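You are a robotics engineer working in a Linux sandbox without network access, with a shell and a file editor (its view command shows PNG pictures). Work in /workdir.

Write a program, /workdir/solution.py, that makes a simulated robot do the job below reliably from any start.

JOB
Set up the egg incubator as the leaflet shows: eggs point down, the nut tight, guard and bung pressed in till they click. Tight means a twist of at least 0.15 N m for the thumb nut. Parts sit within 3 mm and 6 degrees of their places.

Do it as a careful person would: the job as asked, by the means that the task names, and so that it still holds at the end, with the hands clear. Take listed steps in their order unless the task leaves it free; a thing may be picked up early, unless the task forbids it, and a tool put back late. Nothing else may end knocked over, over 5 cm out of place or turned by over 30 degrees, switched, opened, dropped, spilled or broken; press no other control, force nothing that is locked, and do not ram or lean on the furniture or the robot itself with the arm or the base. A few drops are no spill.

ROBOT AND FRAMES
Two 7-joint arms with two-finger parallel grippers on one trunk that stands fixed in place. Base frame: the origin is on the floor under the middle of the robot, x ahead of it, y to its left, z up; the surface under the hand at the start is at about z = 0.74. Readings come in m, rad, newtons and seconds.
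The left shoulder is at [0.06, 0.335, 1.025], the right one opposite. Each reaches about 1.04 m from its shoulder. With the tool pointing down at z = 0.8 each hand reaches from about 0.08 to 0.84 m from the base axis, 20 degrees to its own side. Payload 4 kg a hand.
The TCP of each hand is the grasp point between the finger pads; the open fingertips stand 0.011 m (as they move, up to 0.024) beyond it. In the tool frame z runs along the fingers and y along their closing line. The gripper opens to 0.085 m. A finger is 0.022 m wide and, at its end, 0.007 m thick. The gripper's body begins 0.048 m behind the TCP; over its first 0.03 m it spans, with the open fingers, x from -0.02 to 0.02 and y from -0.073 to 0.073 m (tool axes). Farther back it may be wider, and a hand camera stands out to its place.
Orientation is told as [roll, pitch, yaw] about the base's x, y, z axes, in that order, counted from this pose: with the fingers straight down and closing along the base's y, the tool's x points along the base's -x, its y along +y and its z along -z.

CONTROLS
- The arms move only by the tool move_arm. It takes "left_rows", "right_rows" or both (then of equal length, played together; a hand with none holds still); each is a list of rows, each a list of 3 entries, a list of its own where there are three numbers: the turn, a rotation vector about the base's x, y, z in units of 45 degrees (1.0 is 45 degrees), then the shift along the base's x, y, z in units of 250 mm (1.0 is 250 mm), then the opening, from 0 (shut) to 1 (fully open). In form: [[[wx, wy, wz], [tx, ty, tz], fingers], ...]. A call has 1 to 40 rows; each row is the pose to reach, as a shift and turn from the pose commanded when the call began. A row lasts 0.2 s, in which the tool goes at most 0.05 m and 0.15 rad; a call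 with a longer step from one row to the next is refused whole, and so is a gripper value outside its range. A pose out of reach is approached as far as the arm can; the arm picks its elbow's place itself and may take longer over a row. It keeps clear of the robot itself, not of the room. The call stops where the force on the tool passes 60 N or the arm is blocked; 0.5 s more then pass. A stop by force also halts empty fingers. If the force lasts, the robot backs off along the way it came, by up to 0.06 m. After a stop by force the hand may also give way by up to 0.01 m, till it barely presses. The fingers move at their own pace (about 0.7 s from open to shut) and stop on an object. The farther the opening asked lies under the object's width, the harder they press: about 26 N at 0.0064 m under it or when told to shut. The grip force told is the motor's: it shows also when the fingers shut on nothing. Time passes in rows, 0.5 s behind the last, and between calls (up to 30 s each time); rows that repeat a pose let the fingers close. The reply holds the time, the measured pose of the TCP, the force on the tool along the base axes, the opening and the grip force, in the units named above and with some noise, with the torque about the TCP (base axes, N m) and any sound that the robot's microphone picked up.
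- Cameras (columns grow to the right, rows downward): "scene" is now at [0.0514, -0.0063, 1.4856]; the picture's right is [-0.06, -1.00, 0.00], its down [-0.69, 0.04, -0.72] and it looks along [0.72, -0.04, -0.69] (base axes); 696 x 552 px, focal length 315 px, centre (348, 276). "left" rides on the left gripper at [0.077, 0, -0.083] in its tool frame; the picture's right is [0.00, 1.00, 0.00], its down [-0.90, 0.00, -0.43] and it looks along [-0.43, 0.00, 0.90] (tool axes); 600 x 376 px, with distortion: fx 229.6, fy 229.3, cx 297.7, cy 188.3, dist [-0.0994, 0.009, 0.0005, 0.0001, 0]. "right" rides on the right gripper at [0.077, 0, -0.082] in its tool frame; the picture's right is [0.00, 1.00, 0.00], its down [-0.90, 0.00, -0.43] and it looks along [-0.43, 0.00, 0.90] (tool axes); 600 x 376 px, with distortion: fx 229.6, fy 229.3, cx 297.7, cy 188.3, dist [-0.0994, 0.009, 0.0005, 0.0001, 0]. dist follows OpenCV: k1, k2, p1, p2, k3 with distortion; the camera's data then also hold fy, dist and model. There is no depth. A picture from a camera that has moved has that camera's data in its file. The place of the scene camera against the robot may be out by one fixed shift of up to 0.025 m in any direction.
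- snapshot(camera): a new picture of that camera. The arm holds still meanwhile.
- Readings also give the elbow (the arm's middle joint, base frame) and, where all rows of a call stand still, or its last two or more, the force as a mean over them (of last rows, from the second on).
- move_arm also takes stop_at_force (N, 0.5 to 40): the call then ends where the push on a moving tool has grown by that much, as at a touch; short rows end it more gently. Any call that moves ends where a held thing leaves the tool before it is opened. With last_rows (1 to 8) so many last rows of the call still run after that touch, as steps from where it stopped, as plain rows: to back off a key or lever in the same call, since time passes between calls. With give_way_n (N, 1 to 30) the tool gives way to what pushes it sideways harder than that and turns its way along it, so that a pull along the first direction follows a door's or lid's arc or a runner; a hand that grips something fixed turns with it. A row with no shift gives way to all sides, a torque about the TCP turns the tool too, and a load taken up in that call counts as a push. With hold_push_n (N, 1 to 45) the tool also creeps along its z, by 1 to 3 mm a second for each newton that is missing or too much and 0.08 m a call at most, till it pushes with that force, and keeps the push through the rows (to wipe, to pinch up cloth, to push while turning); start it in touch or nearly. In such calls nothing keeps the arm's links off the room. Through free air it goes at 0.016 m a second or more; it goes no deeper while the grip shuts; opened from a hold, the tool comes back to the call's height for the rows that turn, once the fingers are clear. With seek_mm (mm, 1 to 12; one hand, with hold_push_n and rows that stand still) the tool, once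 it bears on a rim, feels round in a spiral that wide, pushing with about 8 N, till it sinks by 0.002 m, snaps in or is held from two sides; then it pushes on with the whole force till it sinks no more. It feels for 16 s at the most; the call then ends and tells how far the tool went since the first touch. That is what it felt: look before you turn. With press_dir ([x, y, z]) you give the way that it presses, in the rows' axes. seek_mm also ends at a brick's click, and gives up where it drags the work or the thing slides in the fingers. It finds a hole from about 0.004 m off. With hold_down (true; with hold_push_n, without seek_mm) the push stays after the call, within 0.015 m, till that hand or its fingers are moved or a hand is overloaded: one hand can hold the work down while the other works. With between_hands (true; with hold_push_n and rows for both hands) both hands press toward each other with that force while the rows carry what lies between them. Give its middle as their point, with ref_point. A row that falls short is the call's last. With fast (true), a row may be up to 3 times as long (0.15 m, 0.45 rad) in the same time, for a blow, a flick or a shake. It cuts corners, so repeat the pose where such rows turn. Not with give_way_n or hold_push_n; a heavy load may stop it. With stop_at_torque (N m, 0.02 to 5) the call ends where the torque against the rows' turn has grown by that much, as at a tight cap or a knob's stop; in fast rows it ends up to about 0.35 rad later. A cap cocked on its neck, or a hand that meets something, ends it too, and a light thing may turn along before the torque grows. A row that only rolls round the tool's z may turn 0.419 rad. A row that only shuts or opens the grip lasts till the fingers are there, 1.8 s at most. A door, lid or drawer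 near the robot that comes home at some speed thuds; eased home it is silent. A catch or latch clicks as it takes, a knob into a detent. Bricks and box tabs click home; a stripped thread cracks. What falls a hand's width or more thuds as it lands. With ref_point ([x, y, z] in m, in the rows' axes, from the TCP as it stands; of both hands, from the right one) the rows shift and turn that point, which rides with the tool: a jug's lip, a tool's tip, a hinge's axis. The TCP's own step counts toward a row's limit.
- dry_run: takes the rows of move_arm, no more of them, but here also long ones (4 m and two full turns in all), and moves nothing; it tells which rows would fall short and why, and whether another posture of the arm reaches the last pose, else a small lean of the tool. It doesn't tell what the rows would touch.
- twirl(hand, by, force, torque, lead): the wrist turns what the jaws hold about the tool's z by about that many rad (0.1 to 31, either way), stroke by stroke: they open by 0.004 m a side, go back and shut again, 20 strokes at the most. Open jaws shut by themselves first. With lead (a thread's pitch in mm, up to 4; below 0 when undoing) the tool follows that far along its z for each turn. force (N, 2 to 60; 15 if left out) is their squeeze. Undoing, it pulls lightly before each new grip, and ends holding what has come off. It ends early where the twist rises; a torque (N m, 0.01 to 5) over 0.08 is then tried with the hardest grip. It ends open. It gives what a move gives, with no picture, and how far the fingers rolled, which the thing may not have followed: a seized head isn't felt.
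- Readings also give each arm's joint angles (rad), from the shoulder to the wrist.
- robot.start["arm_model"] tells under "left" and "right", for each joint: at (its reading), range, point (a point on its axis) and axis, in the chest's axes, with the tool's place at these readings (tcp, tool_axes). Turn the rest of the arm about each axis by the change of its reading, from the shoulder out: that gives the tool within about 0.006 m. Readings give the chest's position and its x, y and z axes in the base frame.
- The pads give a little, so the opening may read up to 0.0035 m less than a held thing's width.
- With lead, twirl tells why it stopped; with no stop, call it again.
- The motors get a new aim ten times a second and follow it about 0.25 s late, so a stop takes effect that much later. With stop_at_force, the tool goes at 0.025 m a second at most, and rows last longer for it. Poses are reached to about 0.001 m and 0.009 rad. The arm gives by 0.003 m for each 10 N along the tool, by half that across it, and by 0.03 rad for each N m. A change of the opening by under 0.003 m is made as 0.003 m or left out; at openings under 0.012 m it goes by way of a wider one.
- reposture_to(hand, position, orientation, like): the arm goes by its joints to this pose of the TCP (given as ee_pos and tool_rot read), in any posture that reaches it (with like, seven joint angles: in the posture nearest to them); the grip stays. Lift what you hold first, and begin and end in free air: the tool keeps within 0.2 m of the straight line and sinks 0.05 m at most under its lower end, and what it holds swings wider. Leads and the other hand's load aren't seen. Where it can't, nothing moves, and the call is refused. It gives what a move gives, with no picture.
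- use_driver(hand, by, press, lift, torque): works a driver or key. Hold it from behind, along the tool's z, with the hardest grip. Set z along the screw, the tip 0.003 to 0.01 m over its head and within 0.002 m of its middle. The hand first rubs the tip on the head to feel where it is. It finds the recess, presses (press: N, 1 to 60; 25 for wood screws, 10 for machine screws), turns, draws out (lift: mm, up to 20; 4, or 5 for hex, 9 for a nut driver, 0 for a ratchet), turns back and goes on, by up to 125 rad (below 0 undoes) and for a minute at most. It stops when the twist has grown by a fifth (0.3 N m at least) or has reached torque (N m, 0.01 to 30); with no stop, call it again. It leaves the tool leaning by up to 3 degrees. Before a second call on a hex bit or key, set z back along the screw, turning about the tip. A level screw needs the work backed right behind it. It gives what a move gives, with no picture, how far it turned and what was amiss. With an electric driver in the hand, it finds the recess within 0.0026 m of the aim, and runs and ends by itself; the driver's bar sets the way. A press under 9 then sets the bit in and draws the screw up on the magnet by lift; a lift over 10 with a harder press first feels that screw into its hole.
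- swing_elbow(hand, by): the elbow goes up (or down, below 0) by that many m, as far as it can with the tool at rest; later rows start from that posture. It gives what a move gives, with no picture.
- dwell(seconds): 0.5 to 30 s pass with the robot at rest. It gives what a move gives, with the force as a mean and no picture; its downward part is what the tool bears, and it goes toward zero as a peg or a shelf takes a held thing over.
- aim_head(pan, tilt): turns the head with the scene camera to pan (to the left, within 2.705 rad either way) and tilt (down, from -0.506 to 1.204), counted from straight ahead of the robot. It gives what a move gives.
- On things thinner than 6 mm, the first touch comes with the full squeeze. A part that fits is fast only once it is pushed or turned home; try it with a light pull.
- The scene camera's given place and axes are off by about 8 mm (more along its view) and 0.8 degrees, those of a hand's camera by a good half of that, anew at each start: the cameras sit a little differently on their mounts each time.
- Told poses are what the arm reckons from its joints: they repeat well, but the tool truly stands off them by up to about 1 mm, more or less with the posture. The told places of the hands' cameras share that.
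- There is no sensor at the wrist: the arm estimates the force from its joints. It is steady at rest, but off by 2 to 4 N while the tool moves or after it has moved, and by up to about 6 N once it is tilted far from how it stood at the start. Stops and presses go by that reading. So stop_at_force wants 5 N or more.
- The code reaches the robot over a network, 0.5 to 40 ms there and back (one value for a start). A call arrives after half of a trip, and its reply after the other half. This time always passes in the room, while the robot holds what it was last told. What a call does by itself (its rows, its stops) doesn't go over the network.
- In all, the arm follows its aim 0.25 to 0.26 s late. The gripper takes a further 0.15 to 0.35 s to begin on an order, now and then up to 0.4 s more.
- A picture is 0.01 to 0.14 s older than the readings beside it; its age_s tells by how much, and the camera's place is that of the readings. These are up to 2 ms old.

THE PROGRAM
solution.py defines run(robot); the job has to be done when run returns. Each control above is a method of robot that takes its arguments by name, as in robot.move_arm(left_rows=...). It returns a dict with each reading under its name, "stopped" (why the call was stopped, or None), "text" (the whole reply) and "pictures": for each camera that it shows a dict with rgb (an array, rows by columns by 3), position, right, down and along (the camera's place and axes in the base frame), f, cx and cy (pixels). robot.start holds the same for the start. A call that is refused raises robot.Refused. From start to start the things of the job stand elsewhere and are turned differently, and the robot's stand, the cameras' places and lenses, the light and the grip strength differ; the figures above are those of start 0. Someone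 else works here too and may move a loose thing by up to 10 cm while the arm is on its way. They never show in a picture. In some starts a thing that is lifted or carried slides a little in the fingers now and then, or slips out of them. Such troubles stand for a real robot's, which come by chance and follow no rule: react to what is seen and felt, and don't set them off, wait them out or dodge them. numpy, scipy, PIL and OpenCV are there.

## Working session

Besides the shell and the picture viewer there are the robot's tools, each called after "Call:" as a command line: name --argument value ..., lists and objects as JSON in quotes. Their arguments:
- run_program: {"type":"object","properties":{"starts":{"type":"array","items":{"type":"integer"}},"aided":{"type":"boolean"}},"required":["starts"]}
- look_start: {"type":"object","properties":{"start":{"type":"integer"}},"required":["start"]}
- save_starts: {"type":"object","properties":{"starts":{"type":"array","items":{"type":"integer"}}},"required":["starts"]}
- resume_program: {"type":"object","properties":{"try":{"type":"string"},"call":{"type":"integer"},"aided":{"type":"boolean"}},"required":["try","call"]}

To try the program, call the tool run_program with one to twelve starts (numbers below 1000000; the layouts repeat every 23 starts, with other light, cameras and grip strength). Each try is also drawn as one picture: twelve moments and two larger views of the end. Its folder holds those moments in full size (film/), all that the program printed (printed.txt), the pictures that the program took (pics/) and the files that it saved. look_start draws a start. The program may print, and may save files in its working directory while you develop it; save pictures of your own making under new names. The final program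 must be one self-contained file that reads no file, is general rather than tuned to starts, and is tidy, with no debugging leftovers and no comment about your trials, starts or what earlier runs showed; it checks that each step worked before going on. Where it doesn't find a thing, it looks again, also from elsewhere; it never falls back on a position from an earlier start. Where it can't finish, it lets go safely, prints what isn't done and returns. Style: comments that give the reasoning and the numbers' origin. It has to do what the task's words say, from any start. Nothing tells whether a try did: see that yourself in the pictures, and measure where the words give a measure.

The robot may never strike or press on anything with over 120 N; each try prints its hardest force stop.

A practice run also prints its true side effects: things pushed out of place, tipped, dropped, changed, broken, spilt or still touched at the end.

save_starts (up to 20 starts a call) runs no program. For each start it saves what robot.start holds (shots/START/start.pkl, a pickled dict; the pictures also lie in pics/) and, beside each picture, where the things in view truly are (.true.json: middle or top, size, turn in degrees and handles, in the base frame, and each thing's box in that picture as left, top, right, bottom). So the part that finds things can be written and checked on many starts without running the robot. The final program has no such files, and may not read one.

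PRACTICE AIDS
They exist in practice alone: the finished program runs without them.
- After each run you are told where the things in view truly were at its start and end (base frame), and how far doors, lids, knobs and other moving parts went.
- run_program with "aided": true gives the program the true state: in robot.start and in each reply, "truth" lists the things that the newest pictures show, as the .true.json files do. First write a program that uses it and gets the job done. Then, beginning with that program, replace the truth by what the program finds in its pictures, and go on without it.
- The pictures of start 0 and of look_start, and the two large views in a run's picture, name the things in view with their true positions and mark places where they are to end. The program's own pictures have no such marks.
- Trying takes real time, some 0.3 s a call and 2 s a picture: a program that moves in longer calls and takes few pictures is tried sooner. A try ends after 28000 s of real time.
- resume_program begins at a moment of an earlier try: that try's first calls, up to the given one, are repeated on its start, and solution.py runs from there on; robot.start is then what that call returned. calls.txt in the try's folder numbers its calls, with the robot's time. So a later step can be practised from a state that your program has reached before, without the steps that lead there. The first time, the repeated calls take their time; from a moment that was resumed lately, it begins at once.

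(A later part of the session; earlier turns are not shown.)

```bash
cd /workdir && cat src/p2_vision.py
```

```text
# ---------------------------------------------------------------------------------------------------------------
# Seeing
# ---------------------------------------------------------------------------------------------------------------

class Camera:
    """What is learnt about a hand camera during the run."""

    def __init__(self):
        self.told = None             # its axes and place in the tool's frame, as its first picture tells them
        self.mount = np.zeros(6)     # true place less told place: shift and rotation in the camera's axes
        self.table_colour = None     # all colours are judged against the table's, which cancels the light's cast
        self.calibrated = False


def lookup(image, uv):
    """The image's values at points uv (..., 2), interpolated."""
    flat = uv.reshape(-1, 2).astype(np.float32)
    padded = np.vstack([flat, np.zeros((512 - len(flat) % 512, 2), np.float32)]).reshape(-1, 512, 2)
    values = cv2.remap(image, padded, None, cv2.INTER_LINEAR, borderMode=cv2.BORDER_REPLICATE)
    return values.reshape((-1,) + image.shape[2:])[:len(flat)].reshape(uv.shape[:-1] + image.shape[2:])


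class View:
    """A picture of a hand camera, with the camera's place and the hand that hides part of it."""

    def __init__(self, picture, camera, tool_R, tool_p, opening, held=None):
        self.rgb, self.camera, self.held = picture['rgb'], camera, held
        if camera.told is None:
            u, _, vt = np.linalg.svd(np.array([picture['right'], picture['down'], picture['along']]).T)
            camera.told = tool_R.T @ u @ vt, tool_R.T @ (picture['position'] - tool_p)
        # The told places of camera and tool differ by up to 1 mm. Only the tool's is used, so that both agree.
        self.told_R, self.told_p = tool_R @ camera.told[0], tool_p + tool_R @ camera.told[1]
        self.focal = np.array([picture['f'], picture.get('fy', picture['f'])])
        self.centre = np.array([picture['cx'], picture['cy']])
        self.dist = np.array(picture.get('dist', np.zeros(5)), float)
        self.hand = Thing('hand', tool_R, tool_p, Shape(hand_solids(opening)[:11]))
        self.cache = {}

    @property
    def R(self):
        return self.told_R @ turn(self.camera.mount[3:])

    @property
    def p(self):
        return self.told_p + self.told_R @ self.camera.mount[:3]

    def pixels(self, local):
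        depth = np.maximum(local[..., 2], 5 * MM)
        x, y = local[..., 0] / depth, local[..., 1] / depth
        k1, k2, p1, p2, k3 = self.dist
        r2 = x * x + y * y
        bend = 1 + r2 * (k1 + r2 * (k2 + r2 * k3))
        return np.stack([x * bend + 2 * p1 * x * y + p2 * (r2 + 2 * x * x),
                         y * bend + p1 * (r2 + 2 * y * y) + 2 * p2 * x * y], -1) * self.focal + self.centre

    def project(self, points):
        return self.pixels((points - self.p) @ self.R)

    def shows(self, points, border=6):
        local = (points - self.p) @ self.R
        uv = self.pixels(local)
        ahead = np.hypot(local[..., 0], local[..., 1]) < 1.9 * local[..., 2]
        return ahead & np.all((uv > border) & (uv < np.array(self.rgb.shape[1::-1]) - border), -1)

    def free_of_hand(self):
        """1 where the picture isn't hidden by the fingers or by what they hold."""
        key = 'free', self.camera.mount.tobytes()
        if key in self.cache:
            return self.cache[key]
        mask = self.cache[key] = np.ones(self.rgb.shape[:2], np.float32)
        for thing in filter(None, (self.hand, self.held)):
            for centre, half in zip(thing.shape.centres[thing.shape.opaque], thing.shape.halves[thing.shape.opaque]):
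                points = skin(centre, half + 3 * MM, 20 * MM) @ thing.R.T + thing.p
                uv = self.project(points[self.shows(points, -200)])
                if len(uv):
                    cv2.fillConvexPoly(mask, cv2.convexHull(uv.astype(np.int32)), 0)
        return mask

    def log_colour(self):
        smooth = cv2.GaussianBlur(self.rgb.astype(np.float32), (0, 0), 1.0) + 4
        red, green, blue = np.log(smooth).transpose(2, 0, 1)
        return np.dstack([red - green, blue - green, green])

    def colour(self, name):
        """How well each pixel has this colour, 0 to 1. The limits lie midway between the parts' colours."""
        if name not in self.cache:
            a, b, light = (self.log_colour() - self.camera.table_colour).astype(np.float32).transpose(2, 0, 1)
            grey = ramp(b - a, 0.13, 0.24) * ramp(b - a, 0.75, 0.55)
            tan = ramp(b, -0.04, -0.11) * ramp(b, -0.75, -0.55) * ramp(a, 0.5, 0.35)
            self.cache[name] = {
                'yellow': lambda: ramp(b, -0.45, -0.7) * ramp(np.abs(a), 0.35, 0.2),
                'blue': lambda: ramp(b - a, 0.6, 0.9) * ramp(b, 0.2, 0.35),
                'green': lambda: ramp(a, -0.3, -0.5) * ramp(b, 0.2, 0.05),
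                'white': lambda: grey * ramp(light, 0.1, 0.4),
                # The nut is glossy: its top looks anything from black to as light as the white guard.
                'grey': lambda: np.maximum(grey, ramp(light, -0.9, -1.3) * ramp(b - a, 0, 0.1) * ramp(b - a, 0.75, 0.55)),
                'shell': lambda: tan * ramp(a, 0.02, 0.065),
                'wood': lambda: tan * ramp(a, 0.09, 0.05) * ramp(a, -0.2, -0.1) * ramp(light, -0.2, 0.1),
                'table': lambda: ramp(np.hypot(a, b - 0.02), 0.15, 0.1) * ramp(np.abs(light), 0.6, 0.45),
                'metal': lambda: metal_map(a, b, light),
            }[name]().astype(np.float32)
        return self.cache[name]

    def channel(self, name):
        """A mix of red, green and blue in which a part stands out. 'any' keeps brightness and both hues;
        'hue' plays brightness down, since the shading of an egg is steeper than its edge in the shadow."""
        key = 'channel ' + name
        if key not in self.cache:
            r, g, b = (self.rgb * np.float32(100 / np.exp(self.camera.table_colour[2]))).transpose(2, 0, 1)
            self.cache[key] = np.ascontiguousarray({
                'yellow': lambda: g - b, 'green': lambda: g - r, 'blue': lambda: b - r,
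                'white': lambda: np.minimum(np.minimum(r, g), b), 'light': lambda: (r + g + b) / 3,
                'dark': lambda: -(r + g + b) / 3, 'any': lambda: np.dstack([(r + g + b) / 3, r - g, g - b]),
                'hue': lambda: np.dstack([0.15 * (r + g + b), r - g, g - b]),
            }[name](), np.float32)
        return self.cache[key]

    def slopes(self, name, blur):
        key = name, blur
        if key not in self.cache:
            smooth = np.atleast_3d(cv2.GaussianBlur(self.channel(name), (0, 0), blur))
            self.cache[key] = [np.ascontiguousarray(g).squeeze() for g in np.gradient(smooth, axis=(1, 0))]
        return self.cache[key]


def metal_map(a, b, light):
    """Polished steel mirrors the room: it is greyer than the table just around it, and lighter or darker."""
    def local(x):
        return x - cv2.resize(cv2.medianBlur(cv2.resize(x, None, fx=1 / 12, fy=1 / 12), 5), x.shape[::-1])

    greyer, lighter = local(b - a), local(light)
    return ramp(greyer + 0.15 * np.abs(lighter), 0.04, 0.16) * ramp(b - a, 0.7, 0.5) * ramp(b - a, -0.05, 0.03)


def learn_table_colour(views):
    """The table fills most of the area before the robot, so its colour is the median there."""
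    grid = np.mgrid[0.3:0.8:0.01, -0.5:0.45:0.01, TABLE:TABLE + 0.5].reshape(3, -1).T
    found = []
    for view in views:
        uv = view.project(grid[view.shows(grid)])
        found.append(lookup(view.log_colour(), uv)[lookup(view.free_of_hand(), uv) > 0.5])
    found = np.vstack(found)
    near = np.linalg.norm((found - np.median(found, 0))[:, :2], axis=1) < 0.1
    views[0].camera.table_colour = np.median(found[near], 0)


RAY_STEPS = np.cumsum(np.r_[2, np.linspace(1.5, 5, 44)]) * MM


def hidden(view, points, thing, others):
    """Which points of a thing lie behind something.

    Each line of sight is followed from the point for 150 mm, and from the camera as far as hand and load reach.
    """
    rays = unit(view.p - points)
    steps = points[:, None] + rays[:, None] * RAY_STEPS[:, None]
    blocked = np.zeros(len(points), bool)
    for other in [thing] + [o for o in others if o is not thing]:
        to_other = other.middle - points
        along = np.clip(np.sum(to_other * rays, 1), 0, RAY_STEPS[-1])
        near = ~blocked & (np.linalg.norm(to_other - along[:, None] * rays, axis=1) < other.shape.radius + 2 * MM)
        if near.any():
            # A line of sight grazes the thing's own surface, and begins on whatever the thing touches.
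            margin = -0.7 * MM if other is thing else np.minimum(0.15 * RAY_STEPS - 1.5 * MM, 1.2 * MM)
            # What lies under the cover shows through one pane; through two, little is left.
            under = np.all(np.abs((thing.middle - other.p) @ other.R)[:2] < other.shape.high[:2])
            blocked[near] = np.any(other.distance(steps[near], under) < margin, 1)
    margin = 1.5 * MM if view.camera.calibrated else 6 * MM
    for other, reach in ((view.hand, 0.146), (view.held, 0.26)):
        if other and other is not thing:
            out = np.arange(0.05, reach, 3 * MM)
            before = out < np.linalg.norm(points - view.p, axis=1)[:, None] - 2 * MM
            blocked |= np.any((other.distance(view.p - rays[:, None] * out[:, None], True) < margin) & before, 1)
    return blocked


class Edges:
    """Points on the outlines of a thing as a view should show them, with the outward normals in the picture."""

    def __init__(self, view, thing, others):
        R, p = view.R, view.p
        points, ahead, index = [np.zeros((0, 3))], [np.zeros((0, 3))], [np.zeros(0, int)]
        for k, outline in enumerate(thing.shape.outlines):
            world = outline.points @ thing.R.T + thing.p
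            local = (world - p) @ R
            if local[:, 2].min() < 10 * MM:
                continue
            flat = local[:, :2] / local[:, 2:] * view.focal
            i = cv2.convexHull(flat.astype(np.float32), returnPoints=False)[:, 0]
            j = np.roll(i, -1)
            lengths = np.linalg.norm(flat[j] - flat[i], axis=1)
            ends = np.r_[0, np.cumsum(lengths)]
            along = np.arange(outline.gap / 2, ends[-1], max(outline.gap, ends[-1] / 400))
            e = np.searchsorted(ends, along) - 1
            i, j, t = i[e], j[e], (along - ends[e]) / lengths[e]
            t = t * local[i, 2] / (t * local[i, 2] + (1 - t) * local[j, 2])
            keep = outline.points[i, 2] * (1 - t) + outline.points[j, 2] * t > outline.above
            points.append((world[i] + (world[j] - world[i]) * t[:, None])[keep])
            ahead.append(unit(world[j] - world[i])[keep])
            index.append(np.full(keep.sum(), k))
        points, ahead, index = np.vstack(points), np.vstack(ahead), np.concatenate(index)
        self.total = max(len(points), 1)
        keep = view.shows(points)
        if keep.any():
            keep[keep] = ~hidden(view, points[keep], thing, others)
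        self.view, self.points, self.index = view, points[keep], index[keep]
        self.uv = view.project(self.points)
        tangent = unit(view.project(self.points + 0.1 * MM * ahead[keep]) - self.uv)
        self.normals = np.c_[tangent[:, 1], -tangent[:, 0]]
        self.groups = [(thing.shape.outlines[k], self.index == k) for k in np.unique(self.index)]
        # Through the cover edges stay sharp, but colours fade.
        self.coloured = view.held is None or view.held.kind != 'cover'
        # Pixels per metre by which each point moves in the picture as it moves along the base's axes.
        self.motion = np.stack([view.project(self.points + 0.1 * MM * axis) - self.uv for axis in np.eye(3)], -1) / (
            0.1 * MM)

    def measure(self, reach):
        """Finds the real edge along each normal: its offset (px) and a weight that is 0 where there is none."""
        offsets, weights = np.zeros(len(self.uv)), np.zeros(len(self.uv))
        s = np.arange(-reach - 1.5, reach + 1.6, 0.25)
        for outline, chosen in self.groups:
            uv, n = self.uv[chosen], self.normals[chosen]
            line = uv[:, None] + n[:, None] * s[:, None]
            image = self.view.channel(outline.channel)
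            profile = sum(lookup(image, line + k * n[:, None, ::-1] * [-1, 1]) for k in (-1, 0, 1)) / 3
            slope = 4 * gaussian_filter1d(profile, 2.5, axis=1, order=1, mode='nearest')
            slope = np.linalg.norm(slope, axis=2) if image.ndim == 3 else -outline.sign * slope
            merit = np.tanh(slope / 25) * np.exp(-0.5 * (s / reach) ** 2)
            if outline.colour and self.coloured:
                merit = merit * (0.15 + lookup(self.view.colour(outline.colour), line - 2 * outline.sign * n[:, None]))
            peak = (slope[:, 1:-1] >= slope[:, :-2]) & (slope[:, 1:-1] > slope[:, 2:])
            k, row = np.argmax(merit[:, 1:-1] * peak, 1) + 1, np.arange(len(uv))
            before, top, after = slope[row, k - 1], slope[row, k], slope[row, k + 1]
            offsets[chosen] = s[k] + 0.25 * np.clip((after - before) / np.maximum(
                2 * (2 * top - before - after), 1e-6), -1, 1)
            # The grain of the pictures alone gives slopes of 1 to 2 grey levels a pixel.
            weights[chosen] = ramp(top, 2, 6) * peak[row, k - 1]
        return offsets, weights

    def colour_match(self):
        match = np.ones(len(self.uv))
        for outline, chosen in self.groups:
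            if outline.colour and self.coloured:
                beside = self.uv[chosen] - 2.5 * outline.sign * self.normals[chosen]
                match[chosen] = ramp(lookup(self.view.colour(outline.colour), beside), -0.1, 0.5)
        return match


def on_table(thing):
    """The ways in which a thing on a level surface is free, as columns of shift and turn, one sigma each."""
    turns = thing.kind in ('base', 'plate', 'cover', 'stand', 'block') or 0.5 < thing.tilt < np.pi - 0.5
    return np.diag([10 * MM, 10 * MM, 0, 0, 0, 10 * DEG * turns])


def fit(thing, views, others=(), reaches=(4, 2.5, 1.5), freedom=None, calibrate=False):
    """Moves the thing (and, to calibrate, the camera on its mount) until its outlines lie on the pictures' edges.

    Sets and returns thing.score, the share of the outline in sight that an edge of the right colour confirms.
    """
    if not views:
        return rate(thing, views)
    freedom = on_table(thing) if freedom is None else freedom
    mount_sigma = np.r_[[6 * MM] * 3, [0.6 * DEG] * 3] * calibrate
    camera = views[0].camera
    gone = np.r_[np.zeros(6), camera.mount / np.maximum(mount_sigma, 1e-9) * calibrate]
    for reach in reaches:
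        rows, offsets, weights = [], [], []
        for view in views:
            edges = Edges(view, thing, others)
            push = np.einsum('ni,nij->nj', edges.normals, edges.motion)
            own = np.c_[push, np.cross(edges.points - thing.middle, push)] @ freedom
            mount = -np.c_[push @ view.R, np.cross(edges.points - view.p, push) @ view.R] * mount_sigma
            offset, weight = edges.measure(reach)
            rows.append(np.c_[own, mount]), offsets.append(offset), weights.append(weight)
        rows, offsets, weights = np.vstack(rows), np.concatenate(offsets), np.concatenate(weights)
        step = np.zeros(12)
        for scale in np.linspace(reach, 0.25 * reach, 6):
            # Neighbouring points err alike, so each counts as if it were good to a whole pixel only.
            w = weights / (1 + ((offsets - rows @ step) / scale) ** 2)
            step = np.linalg.solve(rows.T @ (rows * w[:, None]) + np.eye(12), rows.T @ (w * offsets) - gone)
        gone += step
        move = freedom @ step[:6]
        thing.shift(move[:3], move[3:])
        camera.mount = camera.mount + mount_sigma * step[6:]
    return rate(thing, views, others)


def fit_either_end(thing, views, others, reaches, freedom):
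    """As fit, but an egg is also tried end for end. From above both ends look much alike, so that has to fit
    clearly better."""
    fit(thing, views, others, reaches, freedom)
    if thing.kind == 'egg':
        flipped = Thing('egg', thing.R @ turn([np.pi, 0, 0]), thing.at(0, 0, 2 * EGG_WAIST))
        if fit(flipped, views, [t for t in others if t is not thing], reaches, freedom) > thing.score + 0.12:
            thing.R, thing.p, thing.score = flipped.R, flipped.p, flipped.score


def rate(thing, views, others=()):
    """The share of the visible outline that the pictures confirm; thing.seen is the share that is visible."""
    good = count = total = 0
    for view in views:
        edges = Edges(view, thing, others)
        offsets, weights = edges.measure(2)
        good += np.sum(weights * np.exp(-0.5 * (offsets / 0.9) ** 2) * edges.colour_match())
        count, total = count + len(offsets), total + edges.total
    thing.score, thing.seen, thing.evidence = good / (count + 5), count / max(total, 1), good - 0.35 * count
    return thing.score


def outline_shift(view, thing, moved):
    """By how many pixels (root mean square) the visible outline of a thing shifts if it takes another pose."""
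    edges = Edges(view, thing, [])
    uv = view.project((edges.points - thing.p) @ thing.R @ moved.R.T + moved.p)
    return np.sqrt(np.sum(np.sum((uv - edges.uv) * edges.normals, 1) ** 2) / (len(uv) + 1))


def slide(thing, views, others, radius):
    """Slides the thing over a grid on the table to where its outlines meet the most edges; returns that merit."""
    step = max(radius / 9, 1.0 * MM)
    grid = np.mgrid[-radius:radius + step / 2:step, -radius:radius + step / 2:step].reshape(2, -1).T
    merit, count = np.zeros(len(grid)), 0
    for view in views:
        edges = Edges(view, thing, others)
        blur = float(np.clip(np.round(0.5 * step * view.focal[0] / np.linalg.norm(thing.middle - view.p)), 1, 3))
        count += len(edges.uv)
        for outline, chosen in edges.groups:
            n = edges.normals[chosen]
            uv = edges.uv[chosen] + np.einsum('nij,gj->gni', edges.motion[chosen][..., :2], grid)
            gx, gy = [lookup(g, uv).reshape(uv.shape[:2] + (-1,)) for g in view.slopes(outline.channel, blur)]
            across, along = gx * n[:, :1] + gy * n[:, 1:], gx * n[:, 1:] - gy * n[:, :1]
            across = np.linalg.norm(across, axis=2) if gx.shape[2] > 1 else -outline.sign * across[..., 0]
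            value = np.tanh(np.maximum(across - 0.7 * np.linalg.norm(along, axis=2), 0) * blur / 6)
            if outline.colour:
                value *= 0.25 + 0.75 * lookup(view.colour(outline.colour), uv - 2.5 * outline.sign * n)
            merit += value.sum(1)
    thing.shift(np.r_[grid[np.argmax(merit)], 0])
    return merit.max() / (count + 10)


CELL = 3 * MM
AREA = np.moveaxis(np.mgrid[0.18:1.05:CELL, -0.85:0.75:CELL], 0, -1)


def top_map(views, colour, height):
    """The colour seen from above on a level plane, over AREA; steep and near views count most."""
    points = np.dstack([AREA, np.full(AREA.shape[:2], TABLE + height)])
    total, weights = np.zeros(AREA.shape[:2]), np.zeros(AREA.shape[:2])
    for view in views:
        uv, away = view.project(points), points - view.p
        weight = (0.3 * np.abs(away[..., 2]) / np.sum(away ** 2, 2)) ** 3
        weight = np.minimum(weight, 1) * view.shows(points, 2) * lookup(view.free_of_hand(), uv)
        total += weight * lookup(view.colour(colour), uv)
        weights += weight
    return (total / (weights + 2e-3)).astype(np.float32)


def match_patch(picture, inside, border, yaws, count, spacing):
    """The best places (merit, xy, yaw) for a patch with colour where inside(x, y) and none where border(x, y)."""
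    span = np.arange(-80, 81) * CELL
    x, y = np.meshgrid(span, span, indexing='ij')
    merits = []
    for yaw in yaws:
        u, v = np.cos(yaw) * x + np.sin(yaw) * y, np.cos(yaw) * y - np.sin(yaw) * x
        plus, minus = inside(u, v), border(u, v) & ~inside(u, v)
        cut = min(np.argmax((plus | minus).any(0)), np.argmax((plus | minus).any(1)))
        kernel = (plus / plus.sum() - minus / minus.sum())[cut:161 - cut, cut:161 - cut]
        merits.append(cv2.filter2D(picture, -1, kernel.astype(np.float32), borderType=cv2.BORDER_CONSTANT))
    merit, which = np.max(merits, 0), np.argmax(merits, 0)
    found = []
    for _ in range(count):
        cell = np.unravel_index(np.argmax(merit), merit.shape)
        found.append((merit[cell], AREA[cell], yaws[which[cell]]))
        merit[np.linalg.norm(AREA - AREA[cell], axis=2) < spacing] = -1
    return found


def covered(things, height):
    """The cells of AREA that these things stand on."""
    mask = np.zeros(AREA.shape[:2], bool)
    for thing in things:
        near = np.linalg.norm(AREA - thing.middle[:2], axis=2) < thing.shape.radius
        points = np.c_[AREA[near], np.full(near.sum(), TABLE + height)]
        mask[near] |= thing.distance(points) < 2 * MM
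    return mask


def best_views(views, point, count=3):
    """The views that show a point best: from near, and clear of the fingers."""
    ring = point + circle(0, 0, 0, 0.02, 6)
    merits = [np.mean(view.shows(ring) * lookup(view.free_of_hand(), view.project(ring)))
              / np.linalg.norm(point - view.p) for view in views]
    return [views[k] for k in np.argsort(merits)[::-1][:count] if merits[k] > 0.3 * max(merits)]


def guesses(kind, xy, yaw, things):
    """The poses that a thing seen at about xy may have, each with whether it is free to slide."""
    if len(SHAPES[kind].patch) == 4:
        return [(resting(kind, xy, yaw + flip), True) for flip in (0, np.pi)[:1 if kind in ('stand', 'block') else 2]]
    poses = []
    for rest in RESTS.get(kind, [None]):
        lying = rest is not None and 0 < rest[0] < 180
        poses += [(resting(kind, xy, a, rest), True) for a in np.arange(0, 360, 20 if lying else 360) * DEG]
    return poses + [(seat, False) for seat in holder_seats(kind, things) if np.linalg.norm(seat.p[:2] - xy) < 30 * MM]


def identify(kind, xy, yaw, views, things, lift):
    """The pose near xy that fits the views best, as a list that is empty if there is none."""
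    views = best_views(views, np.r_[xy, TABLE + SHAPES[kind].patch[1] * MM], 4 if SHAPES[kind].radius > 0.1 else 3)
    if not views:
        return []
    near = [t for t in things if np.linalg.norm(t.middle[:2] - xy) < t.shape.radius + SHAPES[kind].radius + 0.1]
    ranked = []
    for thing, free in guesses(kind, xy, yaw, near):
        thing.shift(lift * UP)
        merit = slide(thing, views, near, (14 if free else 3) * MM)
        if not free or all(t.distance(thing.middle) > 7 * MM for t in near):
            ranked.append((merit, thing))
    ranked.sort(key=lambda entry: -entry[0])
    # The best of each way to rest is fitted, and the runner-up too, since a lying thing may lie end for end.
    best_of_rest = {(round(t.tilt, 1), round(t.middle[2], 3)): t for _, t in ranked[::-1]}
    finalists = [t for m, t in ranked if m > 0.6 * ranked[0][0] and t in best_of_rest.values()]
    for thing in list(finalists):
        if 0.5 < thing.tilt < np.pi - 0.5:
            finalists.append(thing.copy())
            finalists[-1].shift(np.zeros(3), UP * np.pi)
    for thing in finalists:
        fit(thing, views, near)
    # Things stand upright far more often than not, so another pose has to fit clearly better.
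    return sorted(finalists, key=lambda t: t.evidence * (1.08 if t.tilt < 0.1 else 1))[-1:]


# The least score that confirms a thing where it is expected; glass and wood give only part of their outline.
ENOUGH = {'cover': 0.3, 'stand': 0.3, 'base': 0.35, 'block': 0.35, 'nut': 0.5}
# Among many places some fit by chance, so a search has to do better by this much: from afar, and from close by.
SURE_FROM_AFAR, SURE_FROM_NEAR = 0.18, 0.08


def enough(thing, margin=0):
    return thing.score > ENOUGH.get(thing.kind, 0.42) + margin


def search(kind, views, things, count=1, around=None, lift=0):
    """The best places, `lift` above the table and apart from the known things, for `count` things of a kind.

    Up to two runners-up are returned as well. around = (point, radius) narrows the search.
    """
    colour, height, half_x, *half_y = SHAPES[kind].patch
    a = half_x * MM
    picture = top_map(views, colour, height * MM + lift)
    holders = {'egg': 'stand', 'thermometer': 'block'}.get(kind)
    picture[covered([t for t in things if t.kind != holders], lift + 8 * MM)] = 0
    picture[covered([t for t in things if t.kind == kind], lift + height * MM)] = 0
    picture[np.hypot(AREA[..., 0], np.abs(AREA[..., 1]) - SHOULDER_Y) > 0.9 + a] = 0     # out of reach
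    if around:
        picture[np.linalg.norm(AREA - around[0][:2], axis=2) > around[1] + SHAPES[kind].radius] = 0
    if half_y:
        b = half_y[0] * MM
        seeds = match_patch(picture, lambda u, v: (np.abs(u) < a) & (np.abs(v) < b),
                            lambda u, v: (np.abs(u) < a + 15 * MM) & (np.abs(v) < b + 15 * MM),
                            np.arange(0, 180, 3) * DEG, count + 3, 1.5 * a)
    else:
        seeds = match_patch(picture, lambda u, v: np.hypot(u, v) < a, lambda u, v: np.hypot(u, v) < a + 12 * MM,
                            [0.0], count + (7 if kind == 'thermometer' else 4), 1.5 * a)
    seeds = [(xy, yaw) for merit, xy, yaw in seeds if merit > max(0.08, 0.3 * seeds[0][0])]
    if kind == 'thermometer':
        # In its block it shows its dial, and little steel.
        seeds = [(seat.p[:2], 0) for seat in holder_seats(kind, things)] + seeds
    found = []
    for xy, yaw in seeds:
        if sum(t.score > 0.65 for t in found) < count:
            found += identify(kind, xy, yaw, views, things + [t for t in found if t.score > 0.55], lift)
    found.sort(key=lambda t: -t.score)
    return [t for k, t in enumerate(found)
            if all(np.linalg.norm(t.middle - better.middle) > 30 * MM for better in found[:k])][:count + 2]


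def find_leaflet(views):
    """The leaflet's lower edge is the long line where the table turns white, at the far side."""
    picture = np.maximum(top_map(views, 'white', 5 * MM), 0) * (AREA[..., 0] > 0.6)
    merit, xy, yaw = match_patch(picture, lambda u, v: (u > 0) & (u < 20 * MM) & (np.abs(v) < 0.21),
                                 lambda u, v: (u > -20 * MM) & (u < 20 * MM) & (np.abs(v) < 0.235),
                                 np.arange(-20, 21, 2) * DEG, 1, 0)[0]
    return [Thing('leaflet', turn(UP * yaw) @ turn([0, 24 * DEG, 0]), np.r_[xy, TABLE])] if merit > 0.25 else []
```

```bash
cd /workdir && cat src/p3_arm.py
```

```text
# ---------------------------------------------------------------------------------------------------------------
# Moving
# ---------------------------------------------------------------------------------------------------------------

DOWN = np.diag([-1.0, 1.0, -1.0])                       # the tool's axes at roll = pitch = yaw = 0
UPPER_ARM, FOREARM, WRIST = 0.4208, 0.3143, 0.3095      # between the joints of arm_model, and on to the TCP
FULL_OPENING = 85 * MM
ROW_SHIFT, ROW_TURN = 0.042, 0.13                       # a little under what one row may take
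SIGHT = np.linspace([77, 0, -83], [15, 0, -10], 8) * MM     # the camera's line of sight to the fingertips
HOVER = 70 * MM                                         # from this high the camera's axis meets the grasp point


def tool_axes(angles):
    return Rotation.from_euler('xyz', angles).as_matrix() @ DOWN


def tool_angles(R):
    return Rotation.from_matrix(R @ DOWN).as_euler('xyz')


def rotation_between(R0, R1):
    return Rotation.from_matrix(R1 @ R0.T).as_rotvec()


def dot(a, b):
    return np.sum(a * b, -1)


def barrier(x, easy, limit):
    """A cost that is 0 up to `easy`, grows to 1 at `limit` and is infinite beyond."""
    return np.where((x - limit) * (limit - easy) > 0, np.inf, ramp(x, easy, limit) ** 2)


def crowding(R, p, points, things):
    """The cost of the hand's points being near things, at each of the poses (R, p); infinite at a touch."""
    world = points @ R.transpose(0, 2, 1) + p[:, None]
    cost = np.where(world[..., 2].min(1) < TABLE + 2.5 * MM, np.inf, 0.0)
    for thing in things:
        near = np.isfinite(cost) & (np.linalg.norm(p - thing.middle, axis=1) < thing.shape.radius + 0.2)
        if near.any():
            gap = thing.gap(world[near], 25 * MM).min(1)
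            cost[near] += np.where(gap < 1.5 * MM, np.inf, 5 * (np.exp(-gap / (5 * MM)) - np.exp(-5)))
    return cost


def clearance(R, p, points, things):
    """How far the hand's points are from anything, and from the table, at each of the poses (R, p)."""
    world = points @ R.transpose(0, 2, 1) + p[:, None]
    height = world[..., 2].min(1) - TABLE
    return np.min([thing.gap(world).min(1) for thing in things] + [height], 0), height


class Arm:
    """One arm with its gripper and camera. R and p are the tool's pose as last told."""

    def __init__(self, robot, side):
        self.robot, self.side, self.camera = robot, side, Camera()
        self.outward = 1 if side == 'left' else -1
        start = robot.start
        self.shoulder = start['chest position'] + np.dot(start['arm_model'][side]['point'][1], start['chest axes'])
        self.read(start)
        self.asked = min(self.opening, FULL_OPENING)
        self.load = None        # the thing in the fingers, in the tool's frame
        self.width = self.grasp = self.illusion = self.origin = None      # of that grip: see Job.take
        self.parked = self.clicked = self.dropped = False

    def read(self, reply):
        self.reply, self.stopped = reply, reply['stopped']
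        self.R, self.p = tool_axes(reply[self.side + '_tool_rot']), np.array(reply[self.side + '_ee_pos'])
        self.opening, self.squeeze = reply[self.side + '_opening'], reply[self.side + '_grip_force']
        self.joints = reply[self.side + '_joint angles']

    def call(self, control, **arguments):
        self.parked = False
        try:
            reply = getattr(self.robot, control)(**arguments)
        except self.robot.Refused as refusal:
            raise Trouble(f'the {self.side} arm refused to move ({refusal})')
        self.read(reply)
        self.dropped |= 'left the tool' in (self.stopped or '')
        self.clicked |= any(line.startswith('heard') and ('snap' in line or 'click' in line)
                            for line in reply['text'].splitlines())

    @property
    def held(self):
        return self.load.moved(self.R, self.p)

    def look(self):
        picture = self.robot.snapshot(camera=self.side)['pictures'][self.side]
        return View(picture, self.camera, self.R, self.p, self.opening, self.load and self.held)

    def posture(self, R, p):
        """For tool poses, with the elbow at its highest: how far the wrist is from the shoulder, and the joints."""
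        y, z = R[..., 1], R[..., 2]
        wrist = p - WRIST * z - self.shoulder
        span = np.linalg.norm(wrist, axis=-1)
        heading = np.arctan2(wrist[..., 1], wrist[..., 0])
        elbow = np.arccos(np.clip((span ** 2 - UPPER_ARM ** 2 - FOREARM ** 2) / (2 * UPPER_ARM * FOREARM), -1, 1))
        rise = np.arcsin(wrist[..., 2] / span) + np.arctan2(FOREARM * np.sin(elbow), UPPER_ARM + FOREARM * np.cos(elbow))
        level = np.stack([np.cos(heading), np.sin(heading), 0 * heading], -1)
        forearm = level * np.cos(rise - elbow)[..., None] + UP * np.sin(rise - elbow)[..., None]
        hinge, across = np.cross(forearm, z), np.cross(UP, level)
        roll = np.arctan2(dot(np.cross(across, hinge), forearm), dot(across, hinge))
        bend = np.arccos(np.clip(dot(forearm, z), -1, 1))
        twist = np.arctan2(dot(np.cross(hinge, y), z), -dot(hinge, y))
        return span, heading, np.pi / 2 - rise, elbow, roll, bend, twist

    def strain(self, R, p):
        """The cost of holding the tool at these poses; the limits leave room for the elbow to be elsewhere."""
        span, heading, _, _, roll, bend, twist = self.posture(R, p)
        return (3 * barrier(span, 0.68, 0.728) + barrier(span, 0.42, 0.3)
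                + 2 * barrier(-self.outward * heading, 35 * DEG, 62 * DEG)      # across the trunk
                + 2 * barrier(bend, 1.75, 1.96) + 2 * barrier(bend * np.cos(roll), 0.7, 0.25)
                + 2 * barrier(np.abs(twist), 1.9, 2.7))

    def effort(self, R, p, points, things):
        """The cost of working at these poses, coming from straight above."""
        cost = self.strain(R, p) / 2 + self.strain(R, p + HOVER * UP) / 2
        # An upright tool sees best, and level jaws don't press a thing into what it stands on.
        cost += 3 * barrier(np.arccos(np.clip(-R[:, 2, 2], -1, 1)), 0, 56 * DEG)
        cost += 3 * barrier(np.abs(R[:, 2, 1]), 0, np.sin(32 * DEG))
        possible = np.isfinite(cost)
        cost[possible] += crowding(R[possible], p[possible], points, things)
        sight = SIGHT @ R.transpose(0, 2, 1) + p[:, None]
        cost += 5 * np.any([thing.gap(sight).min(1, initial=1) < 3 * MM for thing in things], 0)
        return cost

    def follow(self, poses, **options):
        """Plays poses that are one row apart; tells whether the tool came to the last."""
        while poses:
            # A row's turn counts from where its call began, so a call has to end before half a turn.
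            axes = [self.R] + [R for R, _ in poses[:40]]
            turned = np.cumsum([np.linalg.norm(rotation_between(a, b)) for a, b in zip(axes, axes[1:])])
            part, poses = poses[:np.sum(turned < 2.8)], poses[np.sum(turned < 2.8):]
            rows = [[(rotation_between(self.R, R) / (45 * DEG)).tolist(), ((p - self.p) / 0.25).tolist(),
                     self.asked / FULL_OPENING] for R, p in part]
            self.call('move_arm', **{self.side + '_rows': rows}, **options)
            R, p = part[-1]
            short, askew = np.linalg.norm(p - self.p), np.linalg.norm(rotation_between(self.R, R))
            if self.stopped or short > 6 * MM or askew > 0.02:
                return False
        return True

    def move(self, R, p, step=20 * MM, **options):
        """Goes straight to a pose, `step` in each row."""
        shift, rotation = p - self.p, rotation_between(self.R, R)
        count = int(max(np.linalg.norm(shift) / step, np.linalg.norm(rotation) / (step * ROW_TURN / ROW_SHIFT))) + 1
        shares = np.r_[np.arange(1, count + 1) / count, 1]
        return self.follow([(turn(rotation * s) @ self.R, self.p + shift * s) for s in shares], **options)

    def descend(self, R, p, heights):
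        """Comes down over p by stages. Each takes out the error of the last, and the joints keep their sense,
        whereas going back and forth would leave up to 1 mm of play each time."""
        for height in heights:
            self.move(R, p + height * UP)

    def rise(self, by=HOVER):
        """Goes straight up, and draws in toward the shoulder if the arm is too short for that."""
        p = self.p + by * UP
        inward = unit((self.shoulder - p) * [1, 1, 0])
        while by > 0 and self.posture(self.R, p)[0] > 0.732:
            p = p + 2 * MM * inward
        return self.move(self.R, p, 15 * MM)

    def set_opening(self, opening):
        self.asked = float(np.clip(opening, 0, FULL_OPENING))
        self.follow([(self.R, self.p)])

    def points(self):
        """Points on the hand and on its load, in the tool's frame."""
        points = [hand_points(self.opening)[::2], hand_points(self.asked)[1::2]]
        if self.load:
            shape = self.load.shape
            points += [skin(c, h, 15 * MM) @ self.load.R.T + self.load.p for c, h in zip(shape.centres, shape.halves)]
        return np.vstack(points)

    def route(self, R, p, things):
        """The cheapest of some ways to a pose: up, across while turning, and down, drawn in as far as is needed."""
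        start, change = tool_angles(self.R), tool_angles(R) - tool_angles(self.R)
        # The last joint can't pass half a turn either way, which decides the way round for the yaw.
        (_, heading, *_), (_, new_heading, *_, twist) = self.posture(self.R, self.p), self.posture(R, p)
        expected = twist + self.outward * self.joints[6] + new_heading - heading
        change[2] = expected + wrap(change[2] - expected)
        points = self.points()
        ends, best = np.array([self.p, p]), (np.inf, None)
        inward = unit((self.shoulder - ends) * [1, 1, 0])
        for detour, lift, draw in sorted((lift + draw / 2, lift, draw) for lift in (0, 0.02, 0.04, 0.07, 0.1, 0.14, 0.2)
                                         for draw in (0, 0.03, 0.07, 0.12, 0.2)):
            if 20 * detour >= best[0]:
                break
            corner = ends + inward * np.minimum(draw, np.linalg.norm(self.shoulder - ends, axis=1) - 0.35)[:, None].clip(0)
            corner[:, 2] = np.maximum(ends[:, 2], ends[:, 2].min() + lift)
            angles, places, crossing = [], [], []
            for a, b, s0, s1 in ((self.p, corner[0], 0, 0), (corner[0], corner[1], 0, 1), (corner[1], p, 1, 1)):
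                count = max(np.linalg.norm(b - a) / ROW_SHIFT, np.abs(change).sum() * (s1 - s0) / ROW_TURN)
                if count > 0.02:
                    # Each leg's last pose comes twice, so that the arm doesn't cut the corner.
                    s = np.r_[np.arange(1, int(count) + 2) / (int(count) + 1), 1][:, None]
                    angles.append(start + change * (s0 + (s1 - s0) * s)), places.append(a + (b - a) * s)
                    crossing += [s1 > s0] * len(s)
            if not places:
                return [(R, p)]
            axes, places = tool_axes(np.vstack(angles)), np.vstack(places)
            span, *_, roll, bend, _ = self.posture(axes, places)
            gap, height = clearance(axes, places, points, things)
            # Something may have been moved unseen, so the way across passes over the tallest loose thing, an egg.
            low = height[crossing].min(initial=1)
            cost = (20 * detour + 40 * np.exp(-gap.min() / (8 * MM)) + 8 * np.exp(-gap / (10 * MM)).sum()
                    + 8 * ramp(low, 80 * MM, 50 * MM) + 10 * ramp(span, 0.715, 0.74).max() ** 2 + 50 * (span > 0.735).sum()
                    + 10 * ramp(bend, 1.85, 2.05).max() ** 2 + 10 * ramp(bend * np.cos(roll), 0.5, 0.1).max() ** 2)
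            if gap.min() > 2 * MM and cost < best[0]:
                best = cost, list(zip(axes, places))
        if best[1] is None:
            raise Trouble(f'there is no free way for the {self.side} hand')
        return best[1]

    def travel(self, R, p, things):
        """Goes to a pose over the things. The controller lets the elbow drift; if that leaves the tool short,
        the arm takes a fresh posture high up and near the shoulder, and goes again."""
        for _ in range(4):
            if clearance(self.R[None], self.p[None], self.points(), things)[0] < 4 * MM:
                self.rise(25 * MM)
        for retry in range(3):
            if self.follow(self.route(R, p, things)) or self.lost_load():
                return
            if retry == 0:
                self.call('swing_elbow', hand=self.side, by=0.1)
                continue
            clear = np.r_[self.shoulder[:2] + 0.42 * unit((self.p - self.shoulder)[:2]), 1.04]
            self.follow(self.route(self.R, clear, things))
            angles = tool_angles(R)
            _, heading, upper, elbow, roll, bend, twist = self.posture(R, clear)
            like = [-self.outward * heading, upper, 0, elbow, self.outward * roll, bend, -self.outward * twist]
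            self.call('reposture_to', hand=self.side, position=clear.tolist(), orientation=angles.tolist(),
                      like=[float(q) for q in like])
        raise Trouble(f'the {self.side} arm did not reach {np.round(p, 2)}')

    def lost_load(self):
        """Empty fingers go on to the opening asked, where the motor's force ends unless they are shut."""
        return self.load is not None and (self.dropped or self.squeeze < 4 or self.opening < self.width - 4.5 * MM)

    def check_load(self):
        if self.lost_load():
            raise Trouble(f'the {self.load.kind} slipped out of the fingers')

    def park(self, things):
        if not self.parked:
            self.travel(tool_axes([0, 0, self.outward * 60 * DEG]), np.array([0.30, self.outward * 0.52, 1.03]), things)
            self.parked = True


# ---------------------------------------------------------------------------------------------------------------
# Choosing how to take and set down a thing
# ---------------------------------------------------------------------------------------------------------------

# Where a kind is gripped (mm): the place on its axis, its width there, how far past it the fingertips should reach.
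# The second places on pot, nut and bung keep the fingers off the table when such a part has fallen upside down.
GRIPS = {'pot': [((0, 0, 26), 46, 12), ((0, 0, 13), 46, 9)], 'guard': [((0, 0, 19), 16, 7)],
         'plate': [((-31, 0, 22), 16, 12)], 'nut': [((0, 0, 15), 26, 6), ((0, 0, 9.5), 26, 6)],
         'egg': [((0, 0, EGG_WAIST), 42.6, 9)], 'cover': [((0, 0, 80), 12, 8)],
         'bung': [((0, 0, 14), 26.6, 5), ((0, 0, 7.5), 26.6, 6)],
         'thermometer': [((0, 0, 39.7), 30, 5), ((0, 0, 14), 3.2, 6)]}
# A part that has rolled against something leaves no room for a finger beside it, but can be taken by its ends.
# Of the thermometer it is the ends of the head, with one finger above the stem.
END_GRIPS = {'pot': ((0, 0, 18), 36, 9), 'nut': ((0, 0, 11), 22, 9), 'egg': ((0, 0, 28.5), 56.5, 9),
             'bung': ((0, 0, 10), 20, 9), 'thermometer': ((0, 0, 39.7), 13.5, -4)}
SPINS = np.arange(0, 360, 15) * DEG
ROOM = 12 * MM, 7 * MM      # how much wider than a thing the fingers open to take it, and to let it go


def is_round(kind):
    return kind not in ('plate', 'cover')


class Holds:
    """All the ways to hold a kind of thing, as tool poses in its frame, indexed by [way, spin about its axis].

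    If they can, the jaws close across the thing's axis: then the tool can lean without tilting the thing.
    """

    def __init__(self, kind):
        spins = np.array([0, np.pi]) if kind == 'cover' else SPINS
        grips = [(*grip, 0, pitch, k) for k, grip in enumerate(GRIPS[kind]) for pitch in np.arange(-180, 180, 7.5)]
        if kind in END_GRIPS:
            grips += [(*END_GRIPS[kind], roll, 0, 4) for roll in (-90, 90)]
        ways = [(np.array(centre) * MM, width * MM, depth * share * MM, roll * DEG, pitch * DEG,
                 cost + 3 * (1 - share) ** 2)
                for centre, width, depth, roll, pitch, cost in grips for share in (1, 0.65, 0.35)]
        self.centre, self.width, depth, roll, self.pitch, cost = map(np.array, zip(*ways))
        angles = np.stack(np.broadcast_arrays(roll[:, None], self.pitch[:, None], spins), -1)
        self.R = tool_axes(angles.reshape(-1, 3)).reshape(len(ways), len(spins), 3, 3)
        beyond = depth - np.array([finger_reach(width) for width in self.width])
        self.p = self.centre[:, None] + self.R[..., 2] * beyond[:, None, None]
        self.cost = np.repeat(cost[:, None], len(spins), 1)
        if kind == 'plate':
            # Jaws that close along the plate keep it from tipping about its post, and the camera then sees past
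            # its side; over its long end the camera would see nothing else.
            self.cost += 2 * self.R[..., 0, 0] ** 2 + 3 * ramp(self.R[..., 0, 0], 0.3, 0.7)
        for way, width in enumerate(self.width):
            # The hand must be clear of the rest of the thing; for a round thing one spin tells for all.
            some = slice(1) if is_round(kind) else slice(None)
            world = open_hand(width, ROOM[1]) @ self.R[way, some].transpose(0, 2, 1) + self.p[way, some, None]
            self.cost[way] += np.where(SHAPES[kind].distance(world).min(1) < 1.5 * MM, np.inf, 0)

    def efforts(self, arms, thing, others, room):
        """The cost of each hold on the thing where it is, indexed by [arm, way, spin]."""
        R, p = thing.R @ self.R, thing.p + self.p @ thing.R.T
        cost = np.full((len(arms),) + self.cost.shape, np.inf)
        for width in np.unique(self.width):
            chosen = np.isfinite(self.cost) & (self.width == width)[:, None] & (R[..., 2, 2] < -0.5)
            for k, arm in enumerate(arms):
                cost[k][chosen] = arm.effort(R[chosen], p[chosen], open_hand(width, room), others)
        return cost


@functools.lru_cache(None)
def open_hand(width, room):
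    """The hand's points around a thing; the fingertips are taken as far out as they come when they close."""
    return hand_points(width + room) + UP * (finger_reach(width) - finger_reach(width + room))


holds_of = functools.lru_cache(None)(Holds)


class Plan:
    """The best hand and hold to bring a thing to a goal, given the efforts at both ends."""

    def __init__(self, arms, thing, goal, taking, setting):
        holds = holds_of(thing.kind)
        total = taking + holds.cost + (setting.min(2, keepdims=True) if is_round(thing.kind) else setting)
        total += np.array([0.3 * arm.parked for arm in arms])[:, None, None]
        k, way, spin = np.unravel_index(np.argmin(total), total.shape)
        self.thing, self.goal, self.arm, self.cost = thing, goal, arms[k], total[k, way, spin]
        self.R, self.p, self.width, self.centre = holds.R[way, spin], holds.p[way, spin], holds.width[way], holds.centre[way]
        self.pitch = holds.pitch[way]

    def tool(self):
        return self.thing.R @ self.R, self.thing.p + self.thing.R @ self.p


def free_spots(thing, others, near, count):
    """Roomy places on the table, well within both arms' reach, from `near` outward."""
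    grid = np.mgrid[0.32:0.63:0.02, -0.5:0.36:0.02, TABLE + 0.015:TABLE + 1].reshape(3, -1).T
    room = np.min([other.distance(grid) for other in others], 0) - thing.shape.radius
    merit = np.where(room > 15 * MM, np.minimum(room, 0.09) - 0.12 * np.linalg.norm(grid - near, axis=1), -np.inf)
    spots = []
    while len(spots) < count and np.isfinite(merit.max()):
        spots.append(grid[np.argmax(merit), :2])
        merit[np.linalg.norm(grid[:, :2] - spots[-1], axis=1) < 0.15] = -np.inf
    return spots


def resting_places(thing, others, near):
    """Poses in which the thing can be put down for a fresh grip."""
    places = []
    for xy in free_spots(thing, others, near, 3):
        for tilt, height in RESTS.get(thing.kind, [(0, thing.shape.middle[2] / MM)]):
            # It is put down upright, on its side, or as it is; but an egg isn't stood on its point on the bare table.
            if 75 < tilt <= 90 or (abs(tilt * DEG - thing.tilt) < 0.2 if tilt else thing.kind != 'egg'):
                turnable = 0 < tilt < 180 or not is_round(thing.kind)
                places += [resting(thing.kind, xy, yaw, (tilt, height)) for yaw in (SPINS[::3] if turnable else [0])]
    return places + holder_seats(thing.kind, others)


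def plan_move(arms, parts, goals, things, failed):
    """The best next move toward getting one of the parts into one of the goals (the first is preferred).

    Where no single hold serves at both ends, the move ends at a resting place from which the next one can.
    Holds like the failed ones, tool poses (R, p), are shunned. There is no plan if no part can be taken.
    """
    holds = holds_of(parts[0].kind)

    def efforts(thing, part, room):
        return holds.efforts(arms, thing, [t for t in things if t is not part], room)

    @functools.lru_cache(None)
    def setting(k, inside):
        # A part that is in the incubator already, but badly, isn't in its own way.
        cost = efforts(goals[k].released(), inside, ROOM[1]) + goals[k].reluctance
        if goals[k].kind == 'thermometer':
            cost += 1.5 * ramp(holds.pitch, 5 * DEG, 30 * DEG)[:, None]     # the head would hide the stem
        return cost

    def shunned(part):
        return sum(8 * (np.sum(part.R @ holds.R * R, (2, 3)) > 1 + 2 * np.cos(40 * DEG))
                   for R, p in failed if np.linalg.norm(p - part.middle) < 60 * MM)

    def onward(part, taking):
        inside = part if any(np.linalg.norm(part.p - goal.p) < 0.15 for goal in goals) else None
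        best = None
        for k, goal in enumerate(goals):
            plan = Plan(arms, part, goal, taking, setting(k, inside))
            best = plan if best is None or plan.cost < best.cost else best
            if best.cost < 5:
                break
        return best

    for room in ROOM:
        takings = [efforts(part, part, room) + shunned(part) for part in parts]
        plans = [onward(part, taking) for part, taking in zip(parts, takings)]
        for k, part in enumerate(parts):
            # An awkward direct move is weighed against two easy ones, but not while another part goes easily.
            if plans[k].cost > 12 and (part.tilt > 0.5 or min(plan.cost for plan in plans) > 12):
                for place in resting_places(part, [t for t in things if t is not part], (part.p + goals[0].p) / 2):
                    there = efforts(place, part, ROOM[0])
                    plan = Plan(arms, part, place, takings[k], there)
                    if plan.cost + 4 < plans[k].cost:
                        # If no move leads on from there either, it still helps that the part is more upright,
                        # or at least out in the open somewhere else.
                        righted, elsewhere = part.tilt - place.tilt, np.linalg.norm(part.p - place.p) > 0.08
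                        hope = 40 if righted > 0.7 else 80 if righted > -0.7 and elsewhere else np.inf
                        plan.cost += 4 + min(onward(part, there).cost, hope)
                        plans[k] = min(plans[k], plan, key=lambda p: p.cost)
        # Lying parts go first: the tool has to lean to set them upright, which takes room.
        best = min(plans, key=lambda plan: plan.cost - 20 * (plan.thing.tilt > 0.5))
        if np.isfinite(best.cost):
            best.room = room
            return best
    return None
```

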